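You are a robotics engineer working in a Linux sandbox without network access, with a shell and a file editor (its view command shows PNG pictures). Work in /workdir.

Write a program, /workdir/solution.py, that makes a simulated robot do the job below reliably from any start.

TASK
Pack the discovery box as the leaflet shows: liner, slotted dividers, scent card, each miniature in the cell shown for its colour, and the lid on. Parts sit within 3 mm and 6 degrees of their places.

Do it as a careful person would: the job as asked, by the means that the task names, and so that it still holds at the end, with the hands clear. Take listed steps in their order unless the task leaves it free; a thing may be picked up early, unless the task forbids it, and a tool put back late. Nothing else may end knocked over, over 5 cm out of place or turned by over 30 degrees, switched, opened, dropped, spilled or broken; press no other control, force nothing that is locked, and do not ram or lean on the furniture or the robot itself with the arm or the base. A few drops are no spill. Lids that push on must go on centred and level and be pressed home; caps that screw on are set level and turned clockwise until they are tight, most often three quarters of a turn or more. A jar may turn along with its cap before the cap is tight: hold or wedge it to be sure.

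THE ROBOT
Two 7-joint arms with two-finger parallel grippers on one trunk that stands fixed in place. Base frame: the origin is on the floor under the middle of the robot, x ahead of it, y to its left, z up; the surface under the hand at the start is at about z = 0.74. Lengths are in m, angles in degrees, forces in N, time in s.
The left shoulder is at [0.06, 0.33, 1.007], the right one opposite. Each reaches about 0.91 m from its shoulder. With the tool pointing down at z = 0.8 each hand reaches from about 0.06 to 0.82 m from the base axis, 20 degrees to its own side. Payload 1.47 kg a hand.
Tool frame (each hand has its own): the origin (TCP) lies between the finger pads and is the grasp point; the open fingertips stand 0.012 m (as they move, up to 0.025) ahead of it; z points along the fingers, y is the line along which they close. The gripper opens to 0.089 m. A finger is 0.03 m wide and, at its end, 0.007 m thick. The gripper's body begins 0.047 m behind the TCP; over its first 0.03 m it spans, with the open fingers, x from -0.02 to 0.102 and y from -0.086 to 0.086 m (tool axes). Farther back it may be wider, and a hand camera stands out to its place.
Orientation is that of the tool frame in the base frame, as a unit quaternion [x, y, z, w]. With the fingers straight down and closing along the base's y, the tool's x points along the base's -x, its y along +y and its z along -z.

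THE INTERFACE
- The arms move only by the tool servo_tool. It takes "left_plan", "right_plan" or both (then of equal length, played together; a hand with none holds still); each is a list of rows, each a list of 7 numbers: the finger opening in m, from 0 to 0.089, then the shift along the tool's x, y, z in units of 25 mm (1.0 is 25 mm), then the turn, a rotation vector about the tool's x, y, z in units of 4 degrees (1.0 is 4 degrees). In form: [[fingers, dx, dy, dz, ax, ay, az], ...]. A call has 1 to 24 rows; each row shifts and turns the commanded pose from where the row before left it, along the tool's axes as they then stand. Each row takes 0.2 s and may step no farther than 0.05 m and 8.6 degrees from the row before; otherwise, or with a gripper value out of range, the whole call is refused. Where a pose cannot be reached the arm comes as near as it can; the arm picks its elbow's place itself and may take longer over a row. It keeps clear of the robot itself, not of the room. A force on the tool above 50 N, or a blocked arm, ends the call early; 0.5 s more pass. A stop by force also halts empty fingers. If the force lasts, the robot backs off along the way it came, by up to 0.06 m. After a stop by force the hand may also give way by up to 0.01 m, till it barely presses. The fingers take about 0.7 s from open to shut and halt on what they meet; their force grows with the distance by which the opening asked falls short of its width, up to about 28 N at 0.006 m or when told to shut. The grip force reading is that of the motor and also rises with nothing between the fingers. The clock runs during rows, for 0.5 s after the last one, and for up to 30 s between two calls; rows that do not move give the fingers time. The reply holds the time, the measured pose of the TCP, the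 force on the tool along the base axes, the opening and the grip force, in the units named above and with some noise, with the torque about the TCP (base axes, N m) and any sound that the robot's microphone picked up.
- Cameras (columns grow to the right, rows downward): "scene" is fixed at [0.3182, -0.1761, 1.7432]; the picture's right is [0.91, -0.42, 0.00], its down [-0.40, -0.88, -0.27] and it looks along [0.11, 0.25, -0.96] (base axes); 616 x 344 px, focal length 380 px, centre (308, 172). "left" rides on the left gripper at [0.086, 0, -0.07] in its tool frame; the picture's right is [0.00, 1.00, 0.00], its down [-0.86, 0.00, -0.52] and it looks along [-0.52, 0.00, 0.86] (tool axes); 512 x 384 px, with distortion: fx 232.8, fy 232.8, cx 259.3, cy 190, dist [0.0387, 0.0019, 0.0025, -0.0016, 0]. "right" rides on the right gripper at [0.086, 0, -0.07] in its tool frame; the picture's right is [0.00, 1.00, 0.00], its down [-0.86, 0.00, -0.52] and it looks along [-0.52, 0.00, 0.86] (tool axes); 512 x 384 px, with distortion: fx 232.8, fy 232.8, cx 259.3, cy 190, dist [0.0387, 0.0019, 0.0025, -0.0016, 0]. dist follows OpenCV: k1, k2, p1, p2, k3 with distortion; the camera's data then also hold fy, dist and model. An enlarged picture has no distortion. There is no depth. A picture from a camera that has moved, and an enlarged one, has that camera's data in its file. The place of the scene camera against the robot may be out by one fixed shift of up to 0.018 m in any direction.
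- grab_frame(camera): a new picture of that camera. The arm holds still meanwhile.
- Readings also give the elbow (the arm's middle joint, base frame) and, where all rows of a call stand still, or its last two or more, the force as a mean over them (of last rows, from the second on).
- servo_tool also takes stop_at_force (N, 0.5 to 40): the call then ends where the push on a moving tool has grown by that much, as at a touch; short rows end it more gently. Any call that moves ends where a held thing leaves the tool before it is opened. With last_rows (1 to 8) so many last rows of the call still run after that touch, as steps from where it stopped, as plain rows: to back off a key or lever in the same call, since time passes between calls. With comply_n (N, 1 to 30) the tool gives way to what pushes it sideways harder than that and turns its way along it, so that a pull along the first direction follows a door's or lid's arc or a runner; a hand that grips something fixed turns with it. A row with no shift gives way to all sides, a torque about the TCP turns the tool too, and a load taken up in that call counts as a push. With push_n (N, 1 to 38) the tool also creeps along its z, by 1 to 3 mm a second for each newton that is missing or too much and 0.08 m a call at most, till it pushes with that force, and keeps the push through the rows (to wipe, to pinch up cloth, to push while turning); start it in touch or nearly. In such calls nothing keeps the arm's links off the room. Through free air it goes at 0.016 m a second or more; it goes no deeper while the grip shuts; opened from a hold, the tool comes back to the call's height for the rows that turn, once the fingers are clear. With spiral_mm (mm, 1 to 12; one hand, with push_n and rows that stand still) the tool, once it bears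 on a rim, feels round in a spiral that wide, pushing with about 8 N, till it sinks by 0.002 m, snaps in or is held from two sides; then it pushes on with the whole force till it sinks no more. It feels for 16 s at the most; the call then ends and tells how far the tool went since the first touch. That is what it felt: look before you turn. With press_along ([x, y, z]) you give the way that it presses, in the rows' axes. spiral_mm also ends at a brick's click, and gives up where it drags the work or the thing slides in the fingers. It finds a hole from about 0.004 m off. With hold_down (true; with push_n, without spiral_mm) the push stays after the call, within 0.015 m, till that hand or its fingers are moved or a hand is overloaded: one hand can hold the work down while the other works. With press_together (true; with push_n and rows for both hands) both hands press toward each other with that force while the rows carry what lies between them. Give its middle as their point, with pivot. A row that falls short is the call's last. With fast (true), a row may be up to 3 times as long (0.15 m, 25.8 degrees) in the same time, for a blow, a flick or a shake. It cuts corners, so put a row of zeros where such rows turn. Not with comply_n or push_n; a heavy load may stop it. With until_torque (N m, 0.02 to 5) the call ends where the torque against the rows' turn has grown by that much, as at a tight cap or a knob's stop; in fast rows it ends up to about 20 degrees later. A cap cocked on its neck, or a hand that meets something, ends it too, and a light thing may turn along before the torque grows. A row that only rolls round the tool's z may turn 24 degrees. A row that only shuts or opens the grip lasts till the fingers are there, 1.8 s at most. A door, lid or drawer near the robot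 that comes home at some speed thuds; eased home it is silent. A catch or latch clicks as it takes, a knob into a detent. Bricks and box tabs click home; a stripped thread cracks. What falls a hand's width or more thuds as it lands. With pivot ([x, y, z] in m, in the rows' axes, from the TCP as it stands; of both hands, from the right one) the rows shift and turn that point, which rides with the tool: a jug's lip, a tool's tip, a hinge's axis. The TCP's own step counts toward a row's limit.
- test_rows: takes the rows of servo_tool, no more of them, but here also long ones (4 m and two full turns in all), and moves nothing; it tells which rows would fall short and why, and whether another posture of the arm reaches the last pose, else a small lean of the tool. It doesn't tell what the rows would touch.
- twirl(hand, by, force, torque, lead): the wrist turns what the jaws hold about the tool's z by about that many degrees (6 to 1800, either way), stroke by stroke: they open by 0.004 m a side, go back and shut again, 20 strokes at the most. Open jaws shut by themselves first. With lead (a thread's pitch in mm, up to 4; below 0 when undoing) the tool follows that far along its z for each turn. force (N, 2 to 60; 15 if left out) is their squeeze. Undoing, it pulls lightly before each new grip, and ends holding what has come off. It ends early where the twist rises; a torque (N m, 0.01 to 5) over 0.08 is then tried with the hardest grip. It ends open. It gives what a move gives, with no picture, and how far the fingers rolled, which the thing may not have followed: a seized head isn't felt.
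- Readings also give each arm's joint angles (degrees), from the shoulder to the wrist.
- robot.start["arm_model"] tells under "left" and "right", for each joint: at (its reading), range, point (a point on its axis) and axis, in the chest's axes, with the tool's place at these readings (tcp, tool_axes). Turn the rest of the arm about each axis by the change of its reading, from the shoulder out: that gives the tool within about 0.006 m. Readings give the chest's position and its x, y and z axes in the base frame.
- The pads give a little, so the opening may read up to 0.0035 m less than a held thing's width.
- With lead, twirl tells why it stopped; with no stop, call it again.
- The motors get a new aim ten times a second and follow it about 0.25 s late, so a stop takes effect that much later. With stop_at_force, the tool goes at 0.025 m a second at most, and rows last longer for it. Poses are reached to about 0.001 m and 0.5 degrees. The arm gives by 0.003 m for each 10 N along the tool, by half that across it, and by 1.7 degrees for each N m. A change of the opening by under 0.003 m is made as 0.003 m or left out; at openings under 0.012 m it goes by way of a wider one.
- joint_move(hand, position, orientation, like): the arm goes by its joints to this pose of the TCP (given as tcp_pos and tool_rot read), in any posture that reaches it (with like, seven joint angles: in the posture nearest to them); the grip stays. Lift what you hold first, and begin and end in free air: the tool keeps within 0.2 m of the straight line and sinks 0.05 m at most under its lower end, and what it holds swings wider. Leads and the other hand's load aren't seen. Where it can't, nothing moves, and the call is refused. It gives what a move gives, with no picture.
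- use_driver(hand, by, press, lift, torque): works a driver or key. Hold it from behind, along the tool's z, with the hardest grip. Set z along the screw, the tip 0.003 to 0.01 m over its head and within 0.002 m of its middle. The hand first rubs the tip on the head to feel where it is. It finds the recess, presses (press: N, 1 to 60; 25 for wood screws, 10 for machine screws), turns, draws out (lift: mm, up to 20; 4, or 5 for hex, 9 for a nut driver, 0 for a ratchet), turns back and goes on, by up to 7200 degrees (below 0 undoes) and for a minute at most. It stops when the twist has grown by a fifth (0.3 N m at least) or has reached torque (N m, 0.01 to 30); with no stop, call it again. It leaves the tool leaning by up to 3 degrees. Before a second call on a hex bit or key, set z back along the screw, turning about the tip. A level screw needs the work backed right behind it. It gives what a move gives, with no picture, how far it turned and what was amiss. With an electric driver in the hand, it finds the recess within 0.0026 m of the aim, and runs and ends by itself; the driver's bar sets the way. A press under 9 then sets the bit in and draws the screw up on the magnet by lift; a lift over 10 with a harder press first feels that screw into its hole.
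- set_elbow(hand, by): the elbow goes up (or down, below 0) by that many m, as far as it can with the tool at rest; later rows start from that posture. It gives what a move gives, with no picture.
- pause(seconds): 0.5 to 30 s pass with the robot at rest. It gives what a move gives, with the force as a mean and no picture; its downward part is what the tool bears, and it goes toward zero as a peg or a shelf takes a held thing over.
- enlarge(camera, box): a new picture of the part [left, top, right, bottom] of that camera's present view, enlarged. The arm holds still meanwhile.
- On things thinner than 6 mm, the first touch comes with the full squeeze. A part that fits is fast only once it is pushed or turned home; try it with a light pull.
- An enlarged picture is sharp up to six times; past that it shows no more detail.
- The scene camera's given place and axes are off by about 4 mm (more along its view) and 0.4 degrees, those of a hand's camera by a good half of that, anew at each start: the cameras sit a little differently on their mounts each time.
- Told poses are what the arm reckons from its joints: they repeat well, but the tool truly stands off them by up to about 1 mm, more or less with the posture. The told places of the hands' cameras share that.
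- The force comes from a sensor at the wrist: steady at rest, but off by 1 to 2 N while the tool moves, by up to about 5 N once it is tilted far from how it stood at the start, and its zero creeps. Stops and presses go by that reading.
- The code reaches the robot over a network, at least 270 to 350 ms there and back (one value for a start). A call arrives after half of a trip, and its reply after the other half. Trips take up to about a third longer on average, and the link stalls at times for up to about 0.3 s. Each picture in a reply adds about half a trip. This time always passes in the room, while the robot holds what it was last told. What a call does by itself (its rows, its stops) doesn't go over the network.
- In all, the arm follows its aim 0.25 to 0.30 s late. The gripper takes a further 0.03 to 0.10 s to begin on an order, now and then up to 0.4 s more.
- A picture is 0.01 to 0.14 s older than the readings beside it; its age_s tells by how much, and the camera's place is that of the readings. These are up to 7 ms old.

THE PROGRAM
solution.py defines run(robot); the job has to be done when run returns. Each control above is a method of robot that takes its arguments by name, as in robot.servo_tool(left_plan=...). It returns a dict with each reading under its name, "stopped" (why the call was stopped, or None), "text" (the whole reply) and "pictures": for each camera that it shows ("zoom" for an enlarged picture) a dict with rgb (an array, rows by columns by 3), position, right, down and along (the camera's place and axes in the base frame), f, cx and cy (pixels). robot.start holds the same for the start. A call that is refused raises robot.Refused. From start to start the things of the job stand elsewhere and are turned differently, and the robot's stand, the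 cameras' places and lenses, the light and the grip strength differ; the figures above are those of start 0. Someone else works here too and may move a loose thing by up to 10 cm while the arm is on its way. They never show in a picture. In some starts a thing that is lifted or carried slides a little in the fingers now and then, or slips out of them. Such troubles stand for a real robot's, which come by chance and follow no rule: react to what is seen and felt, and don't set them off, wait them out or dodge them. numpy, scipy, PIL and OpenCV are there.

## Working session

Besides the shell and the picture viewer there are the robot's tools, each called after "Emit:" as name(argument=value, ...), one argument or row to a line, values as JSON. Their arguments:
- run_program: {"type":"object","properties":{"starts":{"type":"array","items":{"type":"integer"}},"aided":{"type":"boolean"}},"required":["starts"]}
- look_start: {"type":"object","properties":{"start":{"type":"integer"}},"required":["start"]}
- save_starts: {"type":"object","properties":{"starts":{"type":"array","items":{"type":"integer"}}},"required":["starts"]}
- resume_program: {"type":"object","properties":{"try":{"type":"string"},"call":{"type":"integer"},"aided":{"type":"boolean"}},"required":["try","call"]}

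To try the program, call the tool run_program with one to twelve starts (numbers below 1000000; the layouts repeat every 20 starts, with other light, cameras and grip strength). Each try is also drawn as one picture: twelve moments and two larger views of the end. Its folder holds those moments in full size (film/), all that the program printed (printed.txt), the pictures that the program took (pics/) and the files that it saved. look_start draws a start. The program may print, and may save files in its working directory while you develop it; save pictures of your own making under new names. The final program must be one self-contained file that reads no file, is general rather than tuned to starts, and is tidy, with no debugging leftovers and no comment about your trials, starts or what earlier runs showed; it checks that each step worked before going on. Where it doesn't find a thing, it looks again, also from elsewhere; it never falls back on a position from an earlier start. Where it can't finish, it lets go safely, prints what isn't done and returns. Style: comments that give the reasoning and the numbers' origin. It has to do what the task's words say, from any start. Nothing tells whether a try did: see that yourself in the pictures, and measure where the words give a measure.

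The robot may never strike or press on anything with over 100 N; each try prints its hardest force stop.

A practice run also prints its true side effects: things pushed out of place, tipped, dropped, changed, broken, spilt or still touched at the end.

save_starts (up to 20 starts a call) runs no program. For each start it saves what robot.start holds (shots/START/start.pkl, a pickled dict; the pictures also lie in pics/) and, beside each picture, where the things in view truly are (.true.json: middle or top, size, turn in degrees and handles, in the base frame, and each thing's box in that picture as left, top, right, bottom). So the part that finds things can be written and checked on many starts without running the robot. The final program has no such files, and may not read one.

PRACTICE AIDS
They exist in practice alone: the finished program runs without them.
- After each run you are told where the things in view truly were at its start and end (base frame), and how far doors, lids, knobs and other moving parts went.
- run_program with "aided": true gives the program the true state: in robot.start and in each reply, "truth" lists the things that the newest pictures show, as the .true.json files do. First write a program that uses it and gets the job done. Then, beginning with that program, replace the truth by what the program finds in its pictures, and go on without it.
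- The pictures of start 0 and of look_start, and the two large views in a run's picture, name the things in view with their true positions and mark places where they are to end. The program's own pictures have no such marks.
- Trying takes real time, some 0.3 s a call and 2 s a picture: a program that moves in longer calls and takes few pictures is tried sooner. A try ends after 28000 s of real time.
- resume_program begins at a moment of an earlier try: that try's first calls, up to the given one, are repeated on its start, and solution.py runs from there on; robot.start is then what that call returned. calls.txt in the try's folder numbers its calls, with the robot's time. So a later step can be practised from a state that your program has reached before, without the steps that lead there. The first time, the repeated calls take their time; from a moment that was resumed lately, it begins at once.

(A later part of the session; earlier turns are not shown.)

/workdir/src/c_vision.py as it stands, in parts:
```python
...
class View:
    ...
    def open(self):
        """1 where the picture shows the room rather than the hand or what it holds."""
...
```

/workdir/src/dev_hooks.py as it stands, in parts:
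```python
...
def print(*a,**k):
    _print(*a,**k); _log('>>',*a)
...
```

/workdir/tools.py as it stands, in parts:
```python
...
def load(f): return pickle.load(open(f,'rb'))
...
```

Emit:
run_program(
  starts=[203,204,205,207,208,209,210,211],
)

```text
start 203: the program ran to its end; ended at 1004 s after 415 calls; force stops 0; side effects: none; picture: runs/016_start203/film.png
truly, at the start (base frame, m): discovery box middle [0.572, -0.037, 0.757], turned 138.0 degrees; grooved liner middle [0.668, 0.187, 0.76], turned -140.0 degrees; black divider middle [0.402, 0.175, 0.77], turned -109.0 degrees; yellow divider middle [0.459, 0.156, 0.77], turned -109.0 degrees; black divider middle [0.43, 0.165, 0.77], turned -109.0 degrees; yellow divider middle [0.487, 0.146, 0.77], turned -109.0 degrees; scent card middle [0.516, 0.136, 0.773], turned -109.0 degrees; red miniature middle [0.422, -0.176, 0.768], turned -175.0 degrees; orange miniature middle [0.731, -0.235, 0.768], turned -120.0 degrees; yellow miniature middle [0.628, -0.172, 0.768], turned 116.0 degrees; green miniature middle [0.725, -0.141, 0.768], turned -12.0 degrees; teal miniature middle [0.496, -0.179, 0.768], turned 16.0 degrees; blue miniature middle [0.717, -0.043, 0.768], turned 46.0 degrees; purple miniature middle [0.451, 0.003, 0.768], turned -41.0 degrees; pink miniature middle [0.624, -0.391, 0.768], turned 115.0 degrees; white miniature middle [0.498, -0.424, 0.768], turned 65.0 degrees
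truly, at the end (base frame, m): discovery box middle [0.572, -0.038, 0.757], turned 138.0 degrees; grooved liner middle [0.573, -0.038, 0.766], turned -42.0 degrees; black divider middle [0.582, -0.029, 0.764], turned -42.0 degrees; yellow divider middle [0.583, -0.052, 0.764], turned 48.0 degrees; black divider middle [0.56, -0.053, 0.764], turned -42.0 degrees; yellow divider middle [0.559, -0.03, 0.764], turned 48.0 degrees; scent card middle [0.608, 0.0, 0.775], turned -42.0 degrees; orange miniature middle [0.594, -0.017, 0.774], turned -42.0 degrees; yellow miniature middle [0.618, -0.038, 0.774], turned 138.0 degrees; green miniature middle [0.547, -0.018, 0.774], turned -42.0 degrees; teal miniature middle [0.571, -0.041, 0.774], turned 47.0 degrees; blue miniature middle [0.596, -0.064, 0.774], turned 48.0 degrees; purple miniature middle [0.525, -0.043, 0.774], turned -43.0 degrees; pink miniature middle [0.549, -0.065, 0.774], turned 139.0 degrees; white miniature middle [0.574, -0.087, 0.774], turned 139.0 degrees; ribboned lid middle [0.574, -0.039, 0.801], turned -42.0 degrees
The yellow miniature does not show in its cell; looking again.
The box is packed and closed.

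start 204: the program ran to its end; ended at 417 s after 141 calls; force stops 0; side effects: none; picture: runs/016_start204/film.png
truly, at the start (base frame, m): discovery box middle [0.539, 0.045, 0.757], turned 169.0 degrees; grooved liner middle [0.651, 0.252, 0.76], turned 175.0 degrees; black divider middle [0.397, 0.238, 0.77], turned -77.0 degrees; yellow divider middle [0.455, 0.252, 0.77], turned -77.0 degrees; black divider middle [0.426, 0.245, 0.77], turned -77.0 degrees; yellow divider middle [0.484, 0.259, 0.77], turned -77.0 degrees; scent card middle [0.514, 0.265, 0.773], turned -77.0 degrees; red miniature middle [0.663, -0.308, 0.768], turned -174.0 degrees; orange miniature middle [0.441, -0.105, 0.769], turned -42.0 degrees; yellow miniature middle [0.37, -0.087, 0.768], turned -114.0 degrees; green miniature middle [0.474, -0.213, 0.768], turned -113.0 degrees; teal miniature middle [0.585, -0.365, 0.768], turned -100.0 degrees; blue miniature middle [0.827, -0.319, 0.768], turned 74.0 degrees; purple miniature middle [0.364, 0.042, 0.768], turned -35.0 degrees; pink miniature middle [0.623, -0.169, 0.768], turned 41.0 degrees; white miniature middle [0.533, -0.19, 0.768], turned -148.0 degrees
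truly, at the end (base frame, m): discovery box middle [0.539, 0.045, 0.757], turned 168.0 degrees; grooved liner middle [0.54, 0.044, 0.766], turned -12.0 degrees; black divider middle [0.543, 0.057, 0.764], turned -12.0 degrees; yellow divider middle [0.57, 0.047, 0.785], turned -100.0 degrees; black divider middle [0.536, 0.024, 0.764], turned -12.0 degrees; yellow divider middle [0.485, 0.259, 0.77], turned -77.0 degrees; scent card middle [0.514, 0.265, 0.773], turned -77.0 degrees; red miniature middle [0.663, -0.308, 0.768], turned -174.0 degrees; orange miniature middle [0.441, -0.105, 0.769], turned -42.0 degrees; yellow miniature middle [0.37, -0.087, 0.768], turned -114.0 degrees; green miniature middle [0.474, -0.213, 0.768], turned -113.0 degrees; teal miniature middle [0.585, -0.365, 0.768], turned -100.0 degrees; blue miniature middle [0.827, -0.319, 0.768], turned 74.0 degrees; purple miniature middle [0.364, 0.042, 0.768], turned -35.0 degrees; pink miniature middle [0.623, -0.169, 0.768], turned 41.0 degrees; white miniature middle [0.533, -0.19, 0.768], turned -148.0 degrees
Trouble: the first yellow divider slipped out of the fingers.
Not done: the first yellow divider is not in its slot. Not packed: first yellow divider, second yellow divider, scent card, red miniature, orange miniature, yellow miniature, green miniature, teal miniature, blue miniature, purple miniature, pink miniature, white miniature, lid.

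start 205: the program ran to its end; ended at 467 s after 142 calls; force stops 0; side effects: none; picture: runs/016_start205/film.png
truly, at the start (base frame, m): discovery box middle [0.58, 0.019, 0.757], turned 0.0 degrees; grooved liner middle [0.629, 0.227, 0.761], turned 48.0 degrees; black divider middle [0.364, 0.312, 0.77], turned -99.0 degrees; yellow divider middle [0.424, 0.302, 0.77], turned -99.0 degrees; black divider middle [0.394, 0.307, 0.77], turned -99.0 degrees; yellow divider middle [0.453, 0.298, 0.77], turned -99.0 degrees; scent card middle [0.483, 0.293, 0.773], turned -99.0 degrees; red miniature middle [0.643, -0.112, 0.768], turned 61.0 degrees; orange miniature middle [0.575, -0.302, 0.768], turned 151.0 degrees; yellow miniature middle [0.374, 0.0, 0.768], turned 83.0 degrees; green miniature middle [0.708, 0.087, 0.768], turned -135.0 degrees; teal miniature middle [0.509, -0.202, 0.768], turned 170.0 degrees; blue miniature middle [0.567, -0.359, 0.768], turned 44.0 degrees; purple miniature middle [0.503, 0.146, 0.77], turned -46.0 degrees; pink miniature middle [0.388, -0.062, 0.768], turned 5.0 degrees; white miniature middle [0.484, -0.03, 0.77], turned 8.0 degrees
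truly, at the end (base frame, m): discovery box middle [0.58, 0.019, 0.757], turned 0.0 degrees; grooved liner middle [0.629, 0.227, 0.761], turned 48.0 degrees; black divider middle [0.364, 0.312, 0.77], turned -99.0 degrees; yellow divider middle [0.424, 0.302, 0.77], turned -99.0 degrees; black divider middle [0.394, 0.307, 0.77], turned -99.0 degrees; yellow divider middle [0.453, 0.298, 0.77], turned -99.0 degrees; scent card middle [0.483, 0.293, 0.773], turned -99.0 degrees; red miniature middle [0.643, -0.112, 0.768], turned 61.0 degrees; orange miniature middle [0.575, -0.302, 0.768], turned 151.0 degrees; yellow miniature middle [0.374, 0.0, 0.768], turned 83.0 degrees; green miniature middle [0.708, 0.087, 0.768], turned -135.0 degrees; teal miniature middle [0.509, -0.202, 0.768], turned 170.0 degrees; blue miniature middle [0.567, -0.359, 0.768], turned 44.0 degrees; purple miniature middle [0.503, 0.146, 0.77], turned -46.0 degrees; pink miniature middle [0.388, -0.062, 0.768], turned 5.0 degrees; white miniature middle [0.484, -0.03, 0.77], turned 8.0 degrees
Trouble: the left hand did not arrive (4 mm short).
Trouble: the left camera could not be calibrated.
Not done: the left camera could not be calibrated. Not packed: liner, first black divider, second black divider, first yellow divider, second yellow divider, scent card, red miniature, orange miniature, yellow miniature, green miniature, teal miniature, blue miniature, purple miniature, pink miniature, white miniature, lid.

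start 207: the program ran to its end; ended at 971 s after 403 calls; force stops 0; side effects: none; picture: runs/016_start207/film.png
truly, at the start (base frame, m): discovery box middle [0.411, 0.072, 0.756], turned -112.0 degrees; grooved liner middle [0.579, 0.312, 0.76], turned -75.0 degrees; black divider middle [0.329, 0.281, 0.77], turned -91.0 degrees; yellow divider middle [0.389, 0.279, 0.77], turned -91.0 degrees; black divider middle [0.359, 0.28, 0.77], turned -91.0 degrees; yellow divider middle [0.419, 0.279, 0.77], turned -91.0 degrees; scent card middle [0.449, 0.278, 0.773], turned -91.0 degrees; red miniature middle [0.525, 0.088, 0.77], turned -179.0 degrees; orange miniature middle [0.598, 0.152, 0.77], turned 122.0 degrees; yellow miniature middle [0.688, 0.167, 0.768], turned -38.0 degrees; green miniature middle [0.747, -0.195, 0.768], turned 79.0 degrees; teal miniature middle [0.426, -0.275, 0.768], turned -50.0 degrees; blue miniature middle [0.392, -0.21, 0.768], turned -149.0 degrees; purple miniature middle [0.541, 0.166, 0.77], turned -24.0 degrees; pink miniature middle [0.628, -0.014, 0.769], turned 21.0 degrees; white miniature middle [0.696, 0.089, 0.768], turned 6.0 degrees
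truly, at the end (base frame, m): discovery box middle [0.413, 0.071, 0.756], turned -112.0 degrees; grooved liner middle [0.414, 0.072, 0.765], turned -112.0 degrees; black divider middle [0.427, 0.067, 0.763], turned -112.0 degrees; yellow divider middle [0.406, 0.058, 0.763], turned -22.0 degrees; black divider middle [0.397, 0.079, 0.763], turned -112.0 degrees; yellow divider middle [0.418, 0.088, 0.763], turned -22.0 degrees; scent card middle [0.463, 0.053, 0.775], turned -112.0 degrees; red miniature middle [0.454, 0.091, 0.774], turned 159.0 degrees; orange miniature middle [0.443, 0.06, 0.774], turned 158.0 degrees; yellow miniature middle [0.43, 0.03, 0.774], turned -21.0 degrees; green miniature middle [0.424, 0.104, 0.773], turned 67.0 degrees; teal miniature middle [0.412, 0.073, 0.773], turned -22.0 degrees; blue miniature middle [0.4, 0.042, 0.773], turned -112.0 degrees; purple miniature middle [0.394, 0.116, 0.773], turned -23.0 degrees; pink miniature middle [0.382, 0.085, 0.773], turned 69.0 degrees; white miniature middle [0.37, 0.055, 0.773], turned -22.0 degrees
Trouble: the fingers met something above the liner.
The liner is not where it was; looking for it.
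The red miniature does not show in its cell; looking again.
The box is packed and closed.

start 208: the program ran to its end; ended at 1195 s after 495 calls; force stops 0; side effects: none; picture: runs/016_start208/film.png
truly, at the start (base frame, m): discovery box middle [0.609, 0.033, 0.757], turned 144.0 degrees; grooved liner middle [0.59, 0.209, 0.76], turned 151.0 degrees; black divider middle [0.336, 0.203, 0.77], turned -93.0 degrees; yellow divider middle [0.396, 0.2, 0.77], turned -93.0 degrees; black divider middle [0.366, 0.202, 0.77], turned -93.0 degrees; yellow divider middle [0.426, 0.198, 0.77], turned -93.0 degrees; scent card middle [0.456, 0.197, 0.773], turned -93.0 degrees; red miniature middle [0.599, -0.225, 0.768], turned 83.0 degrees; orange miniature middle [0.613, -0.145, 0.77], turned 7.0 degrees; yellow miniature middle [0.382, -0.171, 0.768], turned 147.0 degrees; green miniature middle [0.342, -0.007, 0.768], turned 33.0 degrees; teal miniature middle [0.646, -0.333, 0.768], turned 27.0 degrees; blue miniature middle [0.522, -0.182, 0.768], turned 41.0 degrees; purple miniature middle [0.488, 0.036, 0.77], turned 26.0 degrees; pink miniature middle [0.467, -0.075, 0.77], turned 120.0 degrees; white miniature middle [0.568, -0.345, 0.768], turned -71.0 degrees
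truly, at the end (base frame, m): discovery box middle [0.609, 0.033, 0.757], turned 144.0 degrees; grooved liner middle [0.609, 0.033, 0.766], turned -37.0 degrees; black divider middle [0.617, 0.044, 0.764], turned -37.0 degrees; black divider middle [0.598, 0.018, 0.764], turned -37.0 degrees; yellow divider middle [0.594, 0.041, 0.764], turned 53.0 degrees; scent card middle [0.641, 0.076, 0.775], turned -36.0 degrees; red miniature middle [0.601, 0.077, 0.774], turned 144.0 degrees; orange miniature middle [0.627, 0.058, 0.774], turned 53.0 degrees; yellow miniature middle [0.653, 0.037, 0.774], turned -126.0 degrees; green miniature middle [0.581, 0.051, 0.774], turned -38.0 degrees; teal miniature middle [0.608, 0.03, 0.774], turned 53.0 degrees; blue miniature middle [0.634, 0.011, 0.774], turned 53.0 degrees; purple miniature middle [0.562, 0.025, 0.774], turned 53.0 degrees; pink miniature middle [0.589, 0.005, 0.774], turned 142.0 degrees; white miniature middle [0.614, -0.016, 0.774], turned -37.0 degrees; ribboned lid middle [0.61, 0.034, 0.801], turned 143.0 degrees
Trouble: the left arm cannot go to rest (it found no way there; nothing moved).
Trouble: the left arm cannot go to rest (it found no way there; nothing moved).
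Trouble: the lid does not show in its place.
Trouble: the lid does not show in its place.
Not done: the lid does not show in its place.

start 209: the program ran to its end; ended at 1099 s after 415 calls; force stops 0; side effects: none; picture: runs/016_start209/film.png
truly, at the start (base frame, m): discovery box middle [0.663, 0.004, 0.757], turned -27.0 degrees; grooved liner middle [0.654, 0.281, 0.76], turned 134.0 degrees; black divider middle [0.389, 0.233, 0.77], turned -89.0 degrees; yellow divider middle [0.449, 0.234, 0.77], turned -89.0 degrees; black divider middle [0.419, 0.233, 0.77], turned -89.0 degrees; yellow divider middle [0.479, 0.234, 0.77], turned -89.0 degrees; scent card middle [0.509, 0.235, 0.773], turned -89.0 degrees; red miniature middle [0.569, 0.138, 0.77], turned 3.0 degrees; orange miniature middle [0.582, -0.354, 0.768], turned 149.0 degrees; yellow miniature middle [0.686, -0.132, 0.768], turned -7.0 degrees; green miniature middle [0.729, 0.141, 0.768], turned -165.0 degrees; teal miniature middle [0.459, -0.039, 0.768], turned 139.0 degrees; blue miniature middle [0.475, -0.259, 0.768], turned -23.0 degrees; purple miniature middle [0.428, 0.103, 0.768], turned 82.0 degrees; pink miniature middle [0.707, -0.279, 0.768], turned 63.0 degrees; white miniature middle [0.545, -0.057, 0.769], turned -175.0 degrees
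truly, at the end (base frame, m): discovery box middle [0.664, 0.003, 0.757], turned -27.0 degrees; grooved liner middle [0.665, 0.004, 0.766], turned -27.0 degrees; black divider middle [0.671, 0.015, 0.764], turned -27.0 degrees; yellow divider middle [0.678, -0.007, 0.764], turned -116.0 degrees; black divider middle [0.656, -0.014, 0.764], turned -27.0 degrees; yellow divider middle [0.649, 0.008, 0.764], turned -117.0 degrees; scent card middle [0.688, 0.05, 0.775], turned -27.0 degrees; red miniature middle [0.649, 0.045, 0.774], turned 63.0 degrees; orange miniature middle [0.678, 0.031, 0.774], turned -118.0 degrees; yellow miniature middle [0.707, 0.016, 0.774], turned 63.0 degrees; green miniature middle [0.634, 0.015, 0.774], turned -116.0 degrees; white miniature middle [0.679, -0.044, 0.774], turned -116.0 degrees; ribboned lid middle [0.665, 0.004, 0.801], turned 153.0 degrees; tube connector middle [0.42, 0.493, 0.746], turned 0.0 degrees; tube connector middle [0.457, 0.515, 0.746], turned 0.0 degrees; tube connector middle [0.494, 0.497, 0.746], turned 0.0 degrees
Trouble: the fingers missed the green miniature.
The pink miniature is not as it was; looking for it.
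The white miniature is not as it was; looking for it.
The box is packed and closed.

start 210: the program ran to its end; ended at 713 s after 277 calls; force stops 0; side effects: set liner on the floor; set lower is still touched; picture: runs/016_start210/film.png
truly, at the start (base frame, m): discovery box middle [0.512, -0.085, 0.757], turned 175.0 degrees; grooved liner middle [0.647, 0.151, 0.76], turned -83.0 degrees; black divider middle [0.408, 0.115, 0.77], turned -76.0 degrees; yellow divider middle [0.467, 0.129, 0.77], turned -76.0 degrees; black divider middle [0.437, 0.122, 0.77], turned -76.0 degrees; yellow divider middle [0.496, 0.136, 0.77], turned -76.0 degrees; scent card middle [0.525, 0.143, 0.773], turned -76.0 degrees; red miniature middle [0.671, -0.259, 0.768], turned -121.0 degrees; orange miniature middle [0.826, -0.417, 0.768], turned -124.0 degrees; yellow miniature middle [0.659, -0.035, 0.77], turned -72.0 degrees; green miniature middle [0.417, -0.219, 0.768], turned 129.0 degrees; teal miniature middle [0.495, -0.219, 0.768], turned 113.0 degrees; blue miniature middle [0.77, -0.14, 0.768], turned -170.0 degrees; purple miniature middle [0.643, -0.489, 0.768], turned 138.0 degrees; pink miniature middle [0.709, -0.151, 0.769], turned -108.0 degrees; white miniature middle [0.774, -0.333, 0.768], turned 170.0 degrees
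truly, at the end (base frame, m): discovery box middle [0.511, -0.086, 0.757], turned 176.0 degrees; grooved liner middle [0.348, 0.058, 0.02], turned -36.0 degrees; black divider middle [0.514, -0.053, 0.747], turned -5.0 degrees; yellow divider middle [0.467, 0.129, 0.77], turned -76.0 degrees; black divider middle [0.639, 0.072, 0.822], turned -59.0 degrees; yellow divider middle [0.496, 0.136, 0.77], turned -76.0 degrees; scent card middle [0.525, 0.143, 0.773], turned -76.0 degrees; red miniature middle [0.671, -0.259, 0.768], turned -121.0 degrees; orange miniature middle [0.826, -0.417, 0.768], turned -124.0 degrees; yellow miniature middle [0.659, -0.035, 0.77], turned -72.0 degrees; green miniature middle [0.417, -0.219, 0.768], turned 129.0 degrees; teal miniature middle [0.495, -0.219, 0.768], turned 113.0 degrees; blue miniature middle [0.77, -0.14, 0.768], turned -170.0 degrees; purple miniature middle [0.643, -0.489, 0.768], turned 138.0 degrees; pink miniature middle [0.709, -0.151, 0.769], turned -108.0 degrees; white miniature middle [0.774, -0.333, 0.768], turned 170.0 degrees
Trouble: the right hand did not arrive (16 mm short).
The liner is not where it was; looking for it.
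The liner is not where it was; looking for it.
The liner is not where it was; looking for it.
The liner is not where it was; looking for it.
The liner is not where it was; looking for it.
Not done: the liner was not found. Not packed: second black divider, first yellow divider, second yellow divider, scent card, red miniature, orange miniature, yellow miniature, green miniature, teal miniature, blue miniature, purple miniature, pink miniature, white miniature, lid.
Trouble: the spot for the second black divider is not free.
Trouble: the spot for the second black divider is not free.

start 211: the program ran to its end; ended at 970 s after 417 calls; force stops 0; side effects: none; picture: runs/016_start211/film.png
truly, at the start (base frame, m): discovery box middle [0.386, -0.079, 0.757], turned 76.0 degrees; grooved liner middle [0.507, 0.123, 0.76], turned 178.0 degrees; black divider middle [0.257, 0.112, 0.77], turned -69.0 degrees; yellow divider middle [0.312, 0.134, 0.77], turned -69.0 degrees; black divider middle [0.284, 0.123, 0.77], turned -69.0 degrees; yellow divider middle [0.34, 0.145, 0.77], turned -69.0 degrees; scent card middle [0.368, 0.156, 0.773], turned -69.0 degrees; red miniature middle [0.376, -0.523, 0.768], turned 24.0 degrees; orange miniature middle [0.576, -0.304, 0.768], turned -168.0 degrees; yellow miniature middle [0.445, -0.406, 0.768], turned 2.0 degrees; green miniature middle [0.287, -0.218, 0.768], turned -111.0 degrees; teal miniature middle [0.226, -0.168, 0.768], turned 21.0 degrees; blue miniature middle [0.51, -0.256, 0.768], turned -106.0 degrees; purple miniature middle [0.271, -0.277, 0.768], turned -164.0 degrees; pink miniature middle [0.577, -0.38, 0.768], turned 15.0 degrees; white miniature middle [0.383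, -0.26, 0.768], turned 133.0 degrees
truly, at the end (base frame, m): discovery box middle [0.386, -0.079, 0.757], turned 76.0 degrees; grooved liner middle [0.385, -0.079, 0.766], turned 76.0 degrees; black divider middle [0.372, -0.075, 0.764], turned -104.0 degrees; yellow divider middle [0.391, -0.063, 0.764], turned -14.0 degrees; black divider middle [0.404, -0.083, 0.764], turned -104.0 degrees; yellow divider middle [0.383, -0.095, 0.764], turned -14.0 degrees; scent card middle [0.333, -0.066, 0.775], turned -104.0 degrees; orange miniature middle [0.355, -0.072, 0.774], turned -103.0 degrees; yellow miniature middle [0.364, -0.039, 0.774], turned -14.0 degrees; green miniature middle [0.38, -0.111, 0.774], turned -105.0 degrees; blue miniature middle [0.395, -0.047, 0.774], turned -13.0 degrees; pink miniature middle [0.421, -0.087, 0.774], turned 166.0 degrees; white miniature middle [0.428, -0.055, 0.774], turned 165.0 degrees; ribboned lid middle [0.386, -0.079, 0.801], turned -104.0 degrees; violet feed bottle middle [0.475, 0.435, 0.795], turned -90.0 degrees; marine feed bottle middle [0.475, 0.355, 0.795], turned -90.0 degrees
Trouble: the fingers met something above the liner.
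The liner is not where it was; looking for it.
The box is packed and closed.
```

```bash
cd /workdir; sed -n '17,75p' runs/016_start210/log.txt | sed 's/  */ /g' | cut -c1-165
```

```text
 fit001 Leaflet m=0.97 n=106 [817.3 -64.6 740.4 yaw -88.5 tilt 0.1] d=[-7.24, -1.3, -0.62, -0.05, 0.02, -0.49] 
calibrate right c19 j=[10, 21, 9, 125, -157, 44, 164] [667.6 -179.0 884.4 yaw -178.1 tilt 74.9]
locate lid c19
 spot Lid 0.99 [492.5 -347.5 740.0 yaw 66.0 tilt 0.0]
 fit002 Lid m=1.00 n=257 [497.1 -346.4 745.8 yaw 156.3 tilt 0.4] d=[-3.74, -2.87, 4.84, 0.08, 0.35, 0.34] 
 fit003 Lid m=0.72 n=263 [493.3 -344.3 746.0 yaw 156.2 tilt 0.4] d=[4.28, -0.41, 0.21, -0.29, -0.63, -0.11] 
 mount m=0.75 [0.32, 0.17, 0.73, -0.0, 0.01, -0.0]
locate box c31
 spot Box 0.88 [506.5 -87.5 740.0 yaw 86.0 tilt 0.0]
 fit004 Box m=0.92 n=231 [512.3 -82.8 746.0 yaw 175.4 tilt 1.5] d=[-5.45, -5.13, 5.04, 1.3, 0.66, -0.58] 
 fit005 Box m=0.69 n=226 [511.4 -84.3 744.1 yaw 175.2 tilt 0.8] d=[0.76, 1.53, -2.0, -0.64, -0.2, -0.23] 
 mount m=0.84 [0.78, 1.59, 1.99, 0.01, 0.01, 0.01]
locate liner c43
 spot Liner 1.11 [642.5 150.5 740.0 yaw 6.0 tilt 0.0]
 fit006 Liner m=1.00 n=214 [642.1 149.1 745.7 yaw -83.2 tilt 0.1] d=[1.35, -0.59, 4.67, 0.09, 0.04, 0.84] 
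 joint_move [-14.5, -39.5, -0.2, 135.7, 0.1, 83.9, -14.6] [0.3297, -0.3998, 1.0596] c50
>> Trouble: the right hand did not arrive (16 mm short).
calibrate right c52 j=[-88, -72, 114, 57, 8, 69, 86] [528.5 199.4 915.1 yaw 150.6 tilt 53.9]
locate lid c52
 spot Lid 0.99 [493.6 -347.9 740.0 yaw 156.3 tilt 0.0]
 fit007 Lid m=1.00 n=256 [497.1 -346.1 745.7 yaw 156.3 tilt 0.3] d=[-2.52, -3.09, 4.72, 0.11, 0.31, -0.01] 
 fit008 Lid m=0.76 n=262 [493.5 -344.1 745.9 yaw 156.2 tilt 0.3] d=[4.16, -0.37, 0.24, -0.28, -0.58, -0.11] 
 mount m=0.75 [0.24, 0.14, 0.36, 0.01, -0.0, -0.0]
locate box c63
 spot Box 0.90 [506.8 -86.3 740.0 yaw 175.4 tilt 0.0]
 fit009 Box m=0.96 n=231 [512.7 -82.6 746.5 yaw 175.4 tilt 1.4] d=[-5.59, -4.1, 5.54, 1.2, 0.64, -0.01] 
 fit010 Box m=0.68 n=226 [512.1 -83.5 745.1 yaw 175.7 tilt 2.0] d=[0.56, 0.9, -1.5, 0.55, 0.31, 0.31] 
 mount m=0.87 [0.66, 1.64, 1.23, -0.0, 0.02, 0.01]
calibrate left c75 j=[1, -41, -11, 136, -7, 84, -7] [329.8 400.6 1059.4 yaw 179.9 tilt 0.3]
locate liner c75
 spot Liner 1.10 [642.6 149.6 740.0 yaw -83.2 tilt 0.0]
 fit011 Liner m=1.00 n=214 [643.6 147.8 745.1 yaw -83.4 tilt 0.1] d=[1.94, 0.79, 4.1, -0.12, -0.06, -0.21] 
 fit012 Liner m=0.37 n=223 [644.1 151.5 745.7 yaw -82.4 tilt 2.4] d=[-3.65, 0.93, 0.58, -1.38, 1.95, 0.95] 
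 mount m=1.00 [-1.51, 1.38, 1.15, -0.02, -0.01, -0.01]
locate box c86
 spot Box 0.92 [504.3 -85.9 740.0 yaw 175.2 tilt 0.0]
 fit013 Box m=0.73 n=231 [507.1 -86.9 740.8 yaw 174.6 tilt 1.0] d=[-2.89, 0.73, -0.16, -0.43, -0.96, -0.63] 
pack liner c89
locate liner c89
 spot Liner 1.06 [642.5 150.8 740.0 yaw -83.4 tilt 0.0]
 fit014 Liner m=1.00 n=214 [644.0 150.4 745.1 yaw -83.4 tilt 0.2] d=[0.6, 1.39, 4.11, -0.19, -0.01, 0.0] 
 plan left span 6.0 tool [593.0 144.5 798.9 yaw 96.6 tilt 0.2] effort 0.1 place None 0s
pick left liner c91 j=[16, 35, 4, 76, -2, 68, -40] [661.1 125.6 917.0 yaw 120.0 tilt 0.3]
 feel l 834>799 short=0.0 err=[-0.2, 0.2, -0.3] dF=[0.2, -0.1, -0.4] gap=14.8 c93
 feel l 799>819 short=0.0 err=[-0.2, 0.1, -0.6] dF=[-0.1, 0.2, -0.6] gap=6.0 c95
line_up left c95 j=[12, 28, 8, 104, -5, 48, -61] [592.8 144.6 818.3 yaw 96.8 tilt 0.1]
 fit015 Box m=0.85 n=204 [510.7 -84.0 744.0 yaw 174.8 tilt 1.2] d=[-3.28, -3.23, 3.19, -0.42, 0.12, 0.25] 
 fit016 Liner m=1.00 n=37 [467.6 -85.8 811.4 yaw -5.5 tilt 0.8] d=[0.13, -0.38, -0.18, -0.01, 0.07, -0.02] 
 feel l 830>821 short=0.0 err=[0.0, 0.4, 1.0] dF=[0.2, 0.1, -0.5] gap=6.0 c101
 feel l 821>804 short=0.0 err=[-0.5, 0.3, 1.4] dF=[-0.5, 0.2, 2.1] gap=6.0 c102
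 feel l 804>794 short=11.4 err=[-0.4, 0.2, 11.4] dF=[0.2, -0.3, -0.1] gap=6.0 c103
 feel l 806>794 short=11.3 err=[-0.4, 0.6, 11.3] dF=[-0.2, 0.1, -0.3] gap=6.0 c104
 feel l 805>831 short=0.0 err=[0.4, -0.1, -0.4] dF=[0.2, -0.3, -1.7] gap=6.0 c105
line_up left c105 j=[43, 44, 4, 75, -4, 62, 43] [506.3 -138.9 830.2 yaw 174.7 tilt 1.5]
 fit017 Box m=0.96 n=224 [510.5 -84.3 745.8 yaw 174.8 tilt 1.6] d=[0.25, 0.25, 1.78, 0.16, -0.64, 0.01] 
 fit018 Liner m=0.97 n=37 [471.4 -83.4 813.1 yaw -5.4 tilt 1.7] d=[-0.35, 0.0, -0.12, -0.03, 0.15, 0.1] 
 feel l 831>822 short=0.0 err=[-0.3, -0.1, -0.5] dF=[-0.2, 0.2, 0.0] gap=6.0 c111
 feel l 822>806 short=0.0 err=[-0.3, -0.3, 0.9] dF=[0.3, -0.2, 0.5] gap=6.0 c112
 feel l 806>796 short=10.4 err=[-0.1, -0.4, 10.4] dF=[0.0, 0.2, 0.6] gap=6.0 c113
```

View /workdir/runs/016_start210/film.png

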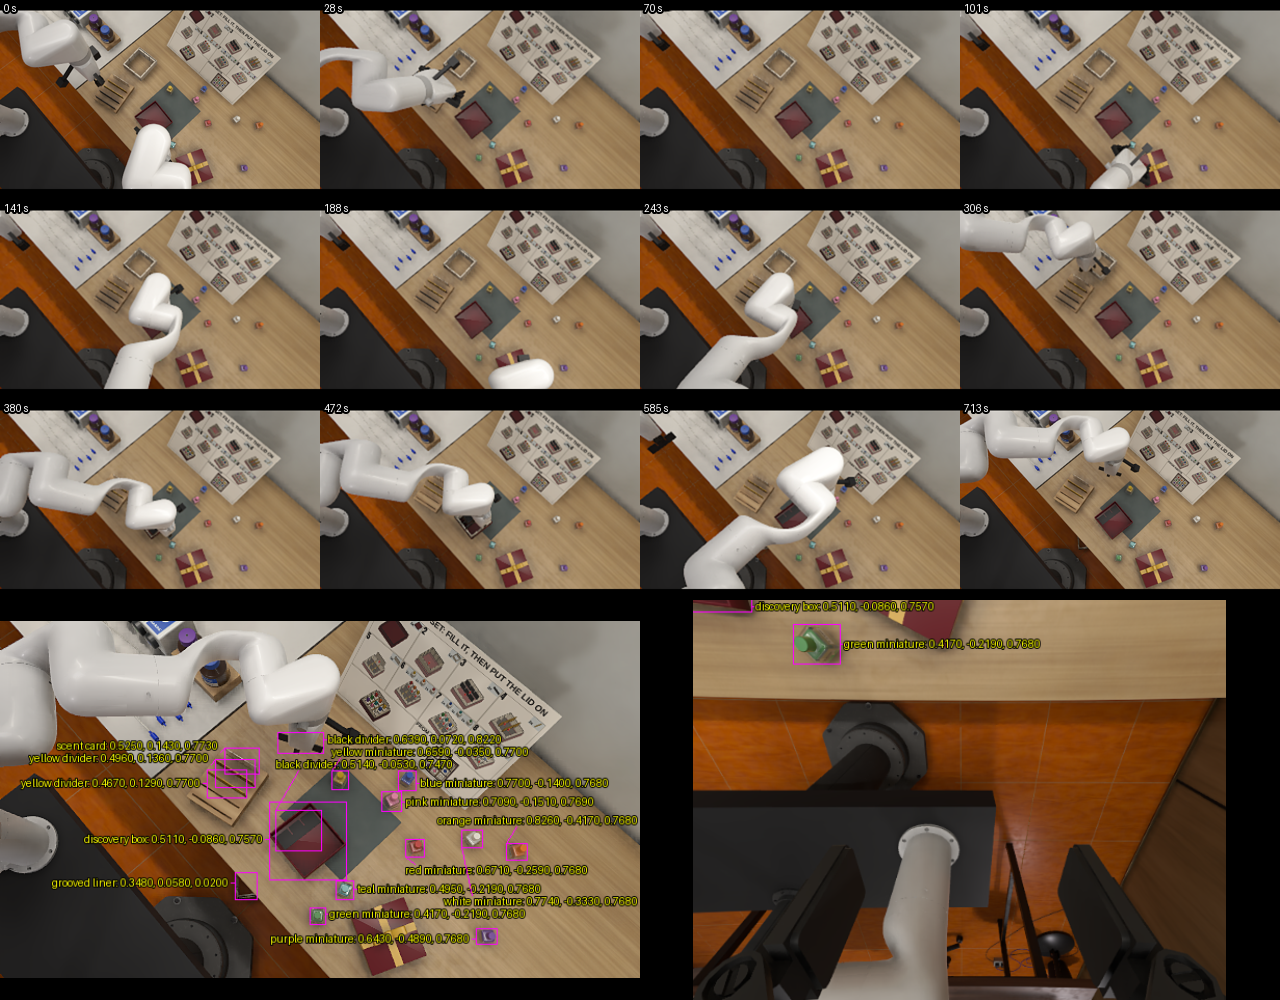

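```bash
cd /workdir; python3 - <<'E'
import json
for l in range(20):
    t={x['name']:x for x in json.load(open(f'shots/{l}/pics/000_scene.true.json'))['things']}
    print(l,*[f"{n[:5]}{[round(1000*v) for v in t[n]['size']]}{[round(1000*v) for v in t[n]['foot_top_z']]}".replace(' ','') for n in ('discovery box','grooved liner','black divider','red miniature','ribboned lid') if n in t])
E
sed -n '76,125p' runs/016_start210/log.txt | sed 's/  */ /g' | cut -c1-150
```

```text
0 disco[117,123,30][740,774] groov[109,115,40][740,780] black[102,2,36][752,788] redm[29,29,56][742,798]
1 disco[117,123,30][742,772] groov[109,115,40][740,780] black[102,2,36][752,788] redm[29,29,56][740,796]
2 disco[117,123,30][742,772] groov[109,115,40][740,780] black[102,2,36][752,788] redm[29,29,56][740,796]
3 disco[117,123,30][742,772] groov[109,115,40][740,780] black[102,2,36][752,788] redm[29,29,56][740,796]
4 disco[117,123,30][742,772] groov[109,115,40][740,780] black[102,2,36][752,788] redm[29,29,56][740,796]
5 disco[117,123,30][742,772] groov[109,115,40][740,782] black[102,2,36][752,788] redm[29,29,56][740,796] ribbo[117,123,58][740,798]
6 disco[117,123,30][742,772] groov[109,115,40][740,780] black[102,2,36][752,788] redm[29,29,56][740,796]
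7 disco[117,123,30][740,773] groov[109,115,40][740,780] black[102,2,36][752,788] redm[29,29,56][742,798]
8 disco[117,123,30][742,772] groov[109,115,40][740,780] black[102,2,36][752,788] redm[29,29,56][740,796]
9 disco[117,123,30][742,772] groov[109,115,40][740,780] black[102,2,36][752,788] redm[29,29,56][742,798]
10 disco[117,123,30][742,772] groov[109,115,40][740,780] black[102,2,36][752,788] redm[29,29,56][740,796]
11 disco[117,123,30][742,772] groov[109,115,40][740,780] black[102,2,36][752,788] redm[29,29,56][740,796]
12 disco[117,123,30][740,770] groov[109,115,40][740,782] black[102,2,36][752,788] redm[29,29,56][740,796]
13 disco[117,123,30][742,772] groov[109,115,40][740,780] black[102,2,36][752,788] redm[29,29,56][740,796]
14 disco[117,123,30][742,772] groov[109,115,40][740,780] black[102,2,36][752,788] redm[29,29,56][740,796]
15 disco[117,123,30][742,772] groov[109,115,40][740,780] black[102,2,36][752,788] redm[29,29,56][742,798]
16 disco[117,123,30][740,774] groov[109,115,40][740,780] black[102,2,36][752,788] redm[29,29,56][740,796]
17 disco[117,123,30][742,772] groov[109,115,40][740,780] black[102,2,36][752,788] redm[29,29,56][740,796]
18 disco[117,123,30][740,773] groov[109,115,40][740,780] black[102,2,36][752,788] redm[29,29,56][740,796]
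19 disco[117,123,30][740,773] groov[109,115,40][740,780] black[102,2,36][752,788] redm[29,29,56][740,796]
 feel l 806>796 short=10.1 err=[0.1, -0.6, 10.1] dF=[-0.2, 0.0, 0.4] gap=6.0 c114
 feel l 806>832 short=0.0 err=[-0.3, 0.2, 0.2] dF=[0.0, -0.1, -1.4] gap=6.0 c115
line_up left c115 j=[43, 45, 5, 74, -3, 63, 43] [506.9 -140.0 832.6 yaw 174.8 tilt 2.2]
 fit019 Box m=0.94 n=223 [510.5 -84.4 746.6 yaw 174.9 tilt 1.2] d=[-0.07, 0.15, 0.83, -0.15, 0.66, 0.11] 
 fit020 Liner m=1.00 n=46 [469.9 -83.6 812.6 yaw -5.4 tilt 2.0] d=[-0.09, -0.03, 0.38, -0.08, -0.16, 0.11] 
 feel l 832>823 short=0.0 err=[0.2, 0.1, 0.4] dF=[-0.2, -0.1, 0.1] gap=6.0 c121
 feel l 823>807 short=0.0 err=[0.3, 0.3, 0.7] dF=[0.0, 0.3, -0.1] gap=6.0 c122
 feel l 807>797 short=8.3 err=[-0.1, 0.1, 8.3] dF=[0.0, 0.1, 1.5] gap=6.0 c123
 feel l 805>797 short=7.9 err=[-0.2, 0.1, 7.9] dF=[-0.2, 0.0, -0.4] gap=6.0 c124
pack first black divider c126
locate rack c126
 spot Rack 1.80 [462.0 134.0 740.0 yaw -76.0 tilt 0.0]
 fit021 Rack m=0.99 n=465 [467.1 128.9 745.6 yaw -76.2 tilt 0.5] d=[6.19, 3.68, 4.6, 0.5, -0.15, -0.17] 
 fit022 Plate m=0.98 n=91 [408.4 114.4 757.0 yaw -76.0 tilt 0.3] d=[0.03, -0.26, -0.07, -0.42, -0.12, 0.21] 
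 plan left span 2 tool [408.2 114.6 807.5 yaw 104.0 tilt 0.3] effort 0.5 place None 0s
pick left first black divider c128 j=[23, 6, 4, 120, 0, 54, -3] [490.4 115.5 904.7 yaw 150.5 tilt 0.2]
 feel l 835>807 short=0.0 err=[0.2, 0.4, 0.1] dF=[0.1, 0.1, 0.0] gap=10.8 c130
 feel l 807>827 short=0.0 err=[-0.0, 0.2, 0.0] dF=[0.0, 0.0, -0.3] gap=2.0 c132
line_up left c132 j=[25, 2, 7, 140, 0, 38, -45] [408.2 114.8 827.5 yaw 103.8 tilt 0.3]
 fit023 Liner m=1.00 n=195 [510.0 -88.5 751.4 yaw -4.9 tilt 0.6] d=[-0.29, -1.11, 1.38, -0.3, -0.48, 0.23] 
 fit024 Plate m=1.00 n=96 [510.2 -71.3 811.6 yaw -5.6 tilt 1.5] d=[-0.19, 0.32, -0.06, -0.0, -0.18, 0.08] 
 feel l 845>836 short=0.0 err=[-0.2, 0.3, -0.7] dF=[-0.4, -0.8, -0.2] gap=2.0 c139
 feel l 836>806 short=0.0 err=[-0.1, 0.2, -1.3] dF=[-0.1, 0.2, -0.2] gap=2.0 c140
 feel l 806>796 short=5.8 err=[-0.0, 0.1, 5.8] dF=[-0.1, -0.3, 0.9] gap=2.0 c141
 fit025 Liner m=1.00 n=129 [509.9 -88.3 751.6 yaw -4.7 tilt 0.4] d=[-0.11, 0.13, 0.12, -0.17, -0.23, 0.13] 
pack second black divider c144
locate rack c144
 spot Rack 1.50 [461.1 134.9 740.0 yaw -76.2 tilt 0.0]
 fit026 Rack m=1.00 n=373 [467.0 128.8 745.5 yaw -76.2 tilt 0.8] d=[7.3, 4.34, 4.52, 0.74, -0.22, -0.0] 
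 fit027 Plate m=1.00 n=92 [437.7 121.6 757.1 yaw -75.9 tilt 0.4] d=[0.07, -0.02, -0.06, -0.43, -0.05, 0.27] 
 plan left span 2 tool [437.3 121.7 807.5 yaw 104.1 tilt 0.4] effort 0.1 place None 0s
pick left second black divider c146 j=[22, 6, 5, 120, -1, 54, -3] [491.6 115.0 909.1 yaw 149.9 tilt 0.2]
 feel l 834>808 short=0.0 err=[0.6, -0.3, 0.3] dF=[0.0, 0.0, -0.1] gap=10.8 c148
 feel l 808>828 short=0.0 err=[0.8, -0.1, 0.6] dF=[-0.5, -0.1, -0.2] gap=2.0 c150
line_up left c150 j=[21, 5, 8, 136, -1, 38, -46] [438.1 121.6 828.1 yaw 104.1 tilt 0.6]
 fit028 Liner m=0.99 n=189 [509.9 -88.0 751.5 yaw -4.7 tilt 0.2] d=[0.05, 0.34, -0.1, -0.14, -0.18, 0.03] 
 fit029 Plate m=0.78 n=96 [507.9 -105.0 811.8 yaw -4.9 tilt 0.2] d=[-0.28, 0.23, -0.15, 0.02, 0.12, 0.16] 
 fit030 Plate m=0.87 n=102 [514.5 -105.5 811.1 yaw -5.0 tilt 4.3] d=[3.89, 0.17, 0.64, -0.06, 4.45, 0.29] 
 feel l 846>837 short=0.0 err=[0.3, -0.7, 0.3] dF=[-0.4, -0.3, 0.6] gap=2.0 c157
 feel l 837>807 short=28.4 err=[0.7, -0.7, 28.4] dF=[0.1, 0.3, 0.5] gap=2.0 c158
 feel l 835>847 short=0.0 err=[-0.6, -0.1, 0.7] dF=[0.2, -0.2, -1.3] gap=2.0 c159
line_up left c159 j=[38, 40, 8, 80, -2, 64, 41] [506.6 -105.1 847.7 yaw 175.6 tilt 4.5]
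 fit031 Liner m=0.99 n=190 [510.4 -88.3 751.6 yaw -4.8 tilt 0.2] d=[0.47, -0.29, 0.12, -0.06, 0.03, -0.06] 
 fit032 Plate m=0.85 n=100 [508.2 -103.7 812.4 yaw -4.6 tilt 1.8] d=[-1.58, 0.16, -0.71, -0.05, 1.28, 0.03] 
 feel l 845>836 short=0.0 err=[-0.2, -0.1, -0.2] dF=[0.1, -0.3, 0.4] gap=2.0 c166
 feel l 836>806 short=27.7 err=[0.5, 0.5, 27.7] dF=[0.3, 0.3, 0.5] gap=2.0 c167
 feel l 834>846 short=0.0 err=[-0.2, -0.6, 0.3] dF=[-0.4, -0.1, -0.9] gap=2.0 c168
line_up left c168 j=[37, 41, 8, 78, -2, 66, 40] [509.2 -104.7 846.5 yaw 175.5 tilt 5.9]
 fit033 Liner m=0.99 n=192 [510.4 -88.2 751.4 yaw -4.7 tilt 0.1] d=[-0.0, 0.12, -0.19, -0.1, -0.01, 0.02] 
 fit034 Plate m=0.85 n=100 [509.0 -105.1 811.9 yaw -4.7 tilt 0.3] d=[0.2, -0.15, 0.14, -0.03, -0.28, -0.06] 
```

```bash
cd /workdir; for r in runs/01[346]*; do echo $r $(python3 -c "
import json
for s in ('right','left'):
    d=json.load(open('$r/pics/000_'+s+'.json')); print(round(d['f'],1),round(d['cx']),round(d['cy']),[round(v,3) for v in d['dist'][:2]],end=' ')") $(sed -n '1,/^pack liner/p' $r/log.txt | grep -E "mount|^calibrate" | sed 's/mount m=//; s/calibrate \(.\).*/\1/; s/, -\?0.0[0-9]*//g; s/ //g') z: $(grep -E "fit.* Rack" $r/log.txt | head -1| awk '{print $7}'); done; sed -n '17,50p' runs/016_start205/log.txt | sed 's/  */ /g' | cut -c1-150
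```

```text
runs/013_start120 232.8 259 190 [0.039, 0.002] 232.8 259 190 [0.039, 0.002] r mount[0.9,0.98,2.78] l mount[0.53,-1.48,-0.46] z: 740.9
runs/013_start121 232.8 259 190 [0.039, 0.002] 232.8 259 190 [0.039, 0.002] r z:
runs/013_start122 232.8 259 190 [0.039, 0.002] 232.8 259 190 [0.039, 0.002] r mount[0.36,1.24,3.03] l mount[-0.83,0.46] z: 741.2
runs/013_start126 232.8 259 190 [0.039, 0.002] 232.8 259 190 [0.039, 0.002] r mount[0.16,1.05,-3.6] l mount[-1.65,1.16,-3.52] z: 741.0
runs/014_start140 232.8 259 190 [0.039, 0.002] 232.8 259 190 [0.039, 0.002] r 0.92[1.0,-2.0,-0.33] l 0.93[-1.88,0.17] z: 739.7
runs/014_start141 232.8 259 190 [0.039, 0.002] 232.8 259 190 [0.039, 0.002] r 0.55[-0.57,0.16,-4.52] 0.53[0.43,-0.35,-1.39] 1.00[2.03,-0.51,0.22] l 0.63[-0.23,-0.55,1.15] 0.64[0.71,-0.31,-0.24] 0.99[3.15,-1.01,4.3] z: 741.6
runs/014_start142 232.8 259 190 [0.039, 0.002] 232.8 259 190 [0.039, 0.002] r 0.61[-2.03,-1.18] 0.56[-1.04,-0.34,0.27] 1.00[-4.42,-1.65,1.49] l 1.00[-0.68,-1.22,-0.94] z: 741.3
runs/014_start152 232.8 259 190 [0.039, 0.002] 232.8 259 190 [0.039, 0.002] r 0.52[-0.81,1.04,-1.53] 1.00[2.04,-1.75,-3.86] l 1.00[-1.37,0.37,-2.31] z: 740.6
runs/016_start203 232.8 259 190 [0.039, 0.002] 232.8 259 190 [0.039, 0.002] r 0.81[0.15,-1.44,-1.88] 0.98[0.23,-1.97,-1.5] l 1.00[-2.21,0.16,0.19] z: 740.4
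runs/016_start204 232.8 259 190 [0.039, 0.002] 232.8 259 190 [0.039, 0.002] r 0.89[-1.5,-1.18,2.45] l 0.82[-0.14,-0.61,5.62] 0.78[-0.14,0.22,1.8] 0.99[0.65,2.97,-1.53] z: 741.2
runs/016_start205 232.8 259 190 [0.039, 0.002] 232.8 259 190 [0.039, 0.002] r 0.91[-0.89,-0.67,2.97] l 0.57[0.02,0.25,0.32] 0.63[-0.63,0.44,-2.85] l 0.57[-0.06,0.22,0.63] 0.77[-1.41,0.24,-4.22] 0.70[-0.05,-1.64,1.94] l 0.56[-0.26,0.91] 0.61[-0.74,0.43,-2.69] 0.69[-0.25,-1.52,1.64] z:
runs/016_start207 232.8 259 190 [0.039, 0.002] 232.8 259 190 [0.039, 0.002] r 0.95[0.57,-0.77] l 1.00[0.65,-0.45,3.16] z: 741.0
runs/016_start208 232.8 259 190 [0.039, 0.002] 232.8 259 190 [0.039, 0.002] r 0.93[0.24,0.17,-1.1] l 0.70[0.46,0.43,2.09] 0.56[-0.42,0.71,0.41] l l 0.70[0.62,0.71,1.47] 0.55[-0.51,0.4,0.66] 0.90[-2.19,-0.65,0.2] z: 743.3
runs/016_start209 232.8 259 190 [0.039, 0.002] 232.8 259 190 [0.039, 0.002] r 0.98[-1.24,0.83,0.58,-0.1] l 1.00[1.03,0.37,0.73] z: 741.0
runs/016_start210 232.8 259 190 [0.039, 0.002] 232.8 259 190 [0.039, 0.002] r 0.75[0.32,0.17,0.73] 0.84[0.78,1.59,1.99] r 0.75[0.24,0.14,0.36] 0.87[0.66,1.64,1.23] l 1.00[-1.51,1.38,1.15] z: 745.6
runs/016_start211 232.8 259 190 [0.039, 0.002] 232.8 259 190 [0.039, 0.002] r 0.86[-0.08,0.62,2.31] l 1.00[-1.3,-0.54,-0.41] z: 737.5
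 fit001 Leaflet m=0.96 n=106 [763.7 61.6 742.9 yaw -85.6 tilt 0.1] d=[-4.22, -5.18, 1.91, -0.07, -0.03, 0.45] 
 fit002 Leaflet m=1.00 n=106 [767.3 60.9 745.1 yaw -85.2 tilt 0.2] d=[-3.31, -0.94, 3.84, -0.19, 0.12, 0.79] 
calibrate right c22 j=[-10, 22, 33, 120, -166, 28, 157] [645.4 -95.7 902.9 yaw -161.1 tilt 67.6]
locate box c22
 joint_move [-14.1, -39.5, -0.3, 135.6, -0.1, 83.9, -14.6] [0.3302, -0.3998, 1.0604] c24
 spot Box 0.80 [572.5 10.5 740.0 yaw 90.0 tilt 0.0]
 fit003 Box m=0.97 n=231 [580.7 18.2 746.1 yaw 180.0 tilt 0.6] d=[-8.17, -7.71, 5.11, -0.61, 0.01, -0.0] 
 fit004 Box m=0.59 n=226 [580.9 18.8 745.8 yaw -179.9 tilt 0.7] d=[-0.23, -0.57, -0.3, 0.76, 0.63, 0.07] 
 mount m=0.91 [-0.89, -0.67, 2.97, 0.01, -0.02, 0.02]
calibrate left c34 j=[-3, -40, -8, 135, -5, 84, -9] [330.8 401.3 1060.1 yaw 179.7 tilt 0.2]
locate liner c34
 spot Liner 0.83 [628.5 224.5 740.0 yaw 46.0 tilt 0.0]
 fit005 Liner m=1.00 n=226 [628.5 225.1 740.8 yaw 47.1 tilt 1.0] d=[0.41, 0.45, -0.17, -0.97, -0.04, 1.09] 
 fit006 Liner m=0.57 n=226 [628.3 225.2 740.6 yaw 47.1 tilt 1.2] d=[-0.07, 0.19, -0.21, -0.19, 0.22, 0.05] 
 mount m=0.57 [0.02, 0.25, 0.32, 0.01, 0.02, 0.01]
locate box c46
 spot Box 0.86 [573.2 17.8 740.0 yaw 178.1 tilt 0.0]
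 fit007 Box m=0.99 n=231 [578.5 17.8 742.1 yaw 179.4 tilt 0.2] d=[-5.23, -0.15, 1.06, -0.05, -0.14, 1.34] 
 fit008 Box m=0.51 n=226 [581.7 17.7 742.3 yaw 179.4 tilt 0.3] d=[-3.24, 0.06, 0.24, 0.25, -0.06, -0.05] 
 mount m=0.63 [-0.63, 0.44, -2.85, -0.0, 0.0, -0.0]
locate lid c57
 spot Lid 0.98 [394.5 -243.5 740.0 yaw 88.0 tilt 0.0]
 fit009 Lid m=1.00 n=258 [394.5 -243.6 738.2 yaw 87.3 tilt 0.6] d=[-0.11, -0.02, -2.81, -0.3, -0.49, -0.75] 
 joint_move [-14.8, -39.4, 0.1, 135.6, 0.3, 83.8, -14.6] [0.3303, 0.3999, 1.0601] c65
>> Trouble: the left hand did not arrive (4 mm short).
calibrate left c67 j=[31, 47, 45, 69, -32, 77, 133] [404.6 -218.6 917.4 yaw -120.5 tilt 0.4]
locate liner c67
 spot Liner 0.81 [629.0 225.6 740.0 yaw 45.1 tilt 0.0]
 fit010 Liner m=1.00 n=226 [628.7 224.6 740.7 yaw 47.1 tilt 1.0] d=[-0.86, -0.55, -0.3, -1.0, -0.06, 1.98] 
 fit011 Liner m=0.58 n=226 [628.4 224.8 740.4 yaw 47.1 tilt 1.4] d=[-0.12, 0.39, -0.31, -0.33, 0.26, 0.05] 
 mount m=0.57 [-0.06, 0.22, 0.63, 0.01, 0.01, 0.01]
locate box c78
 spot Box 0.85 [573.0 18.3 740.0 yaw 179.4 tilt 0.0]
 fit012 Box m=0.99 n=231 [578.5 17.7 741.6 yaw 179.4 tilt 0.2] d=[-5.52, 0.48, 0.64, -0.05, -0.17, 0.01] 
```

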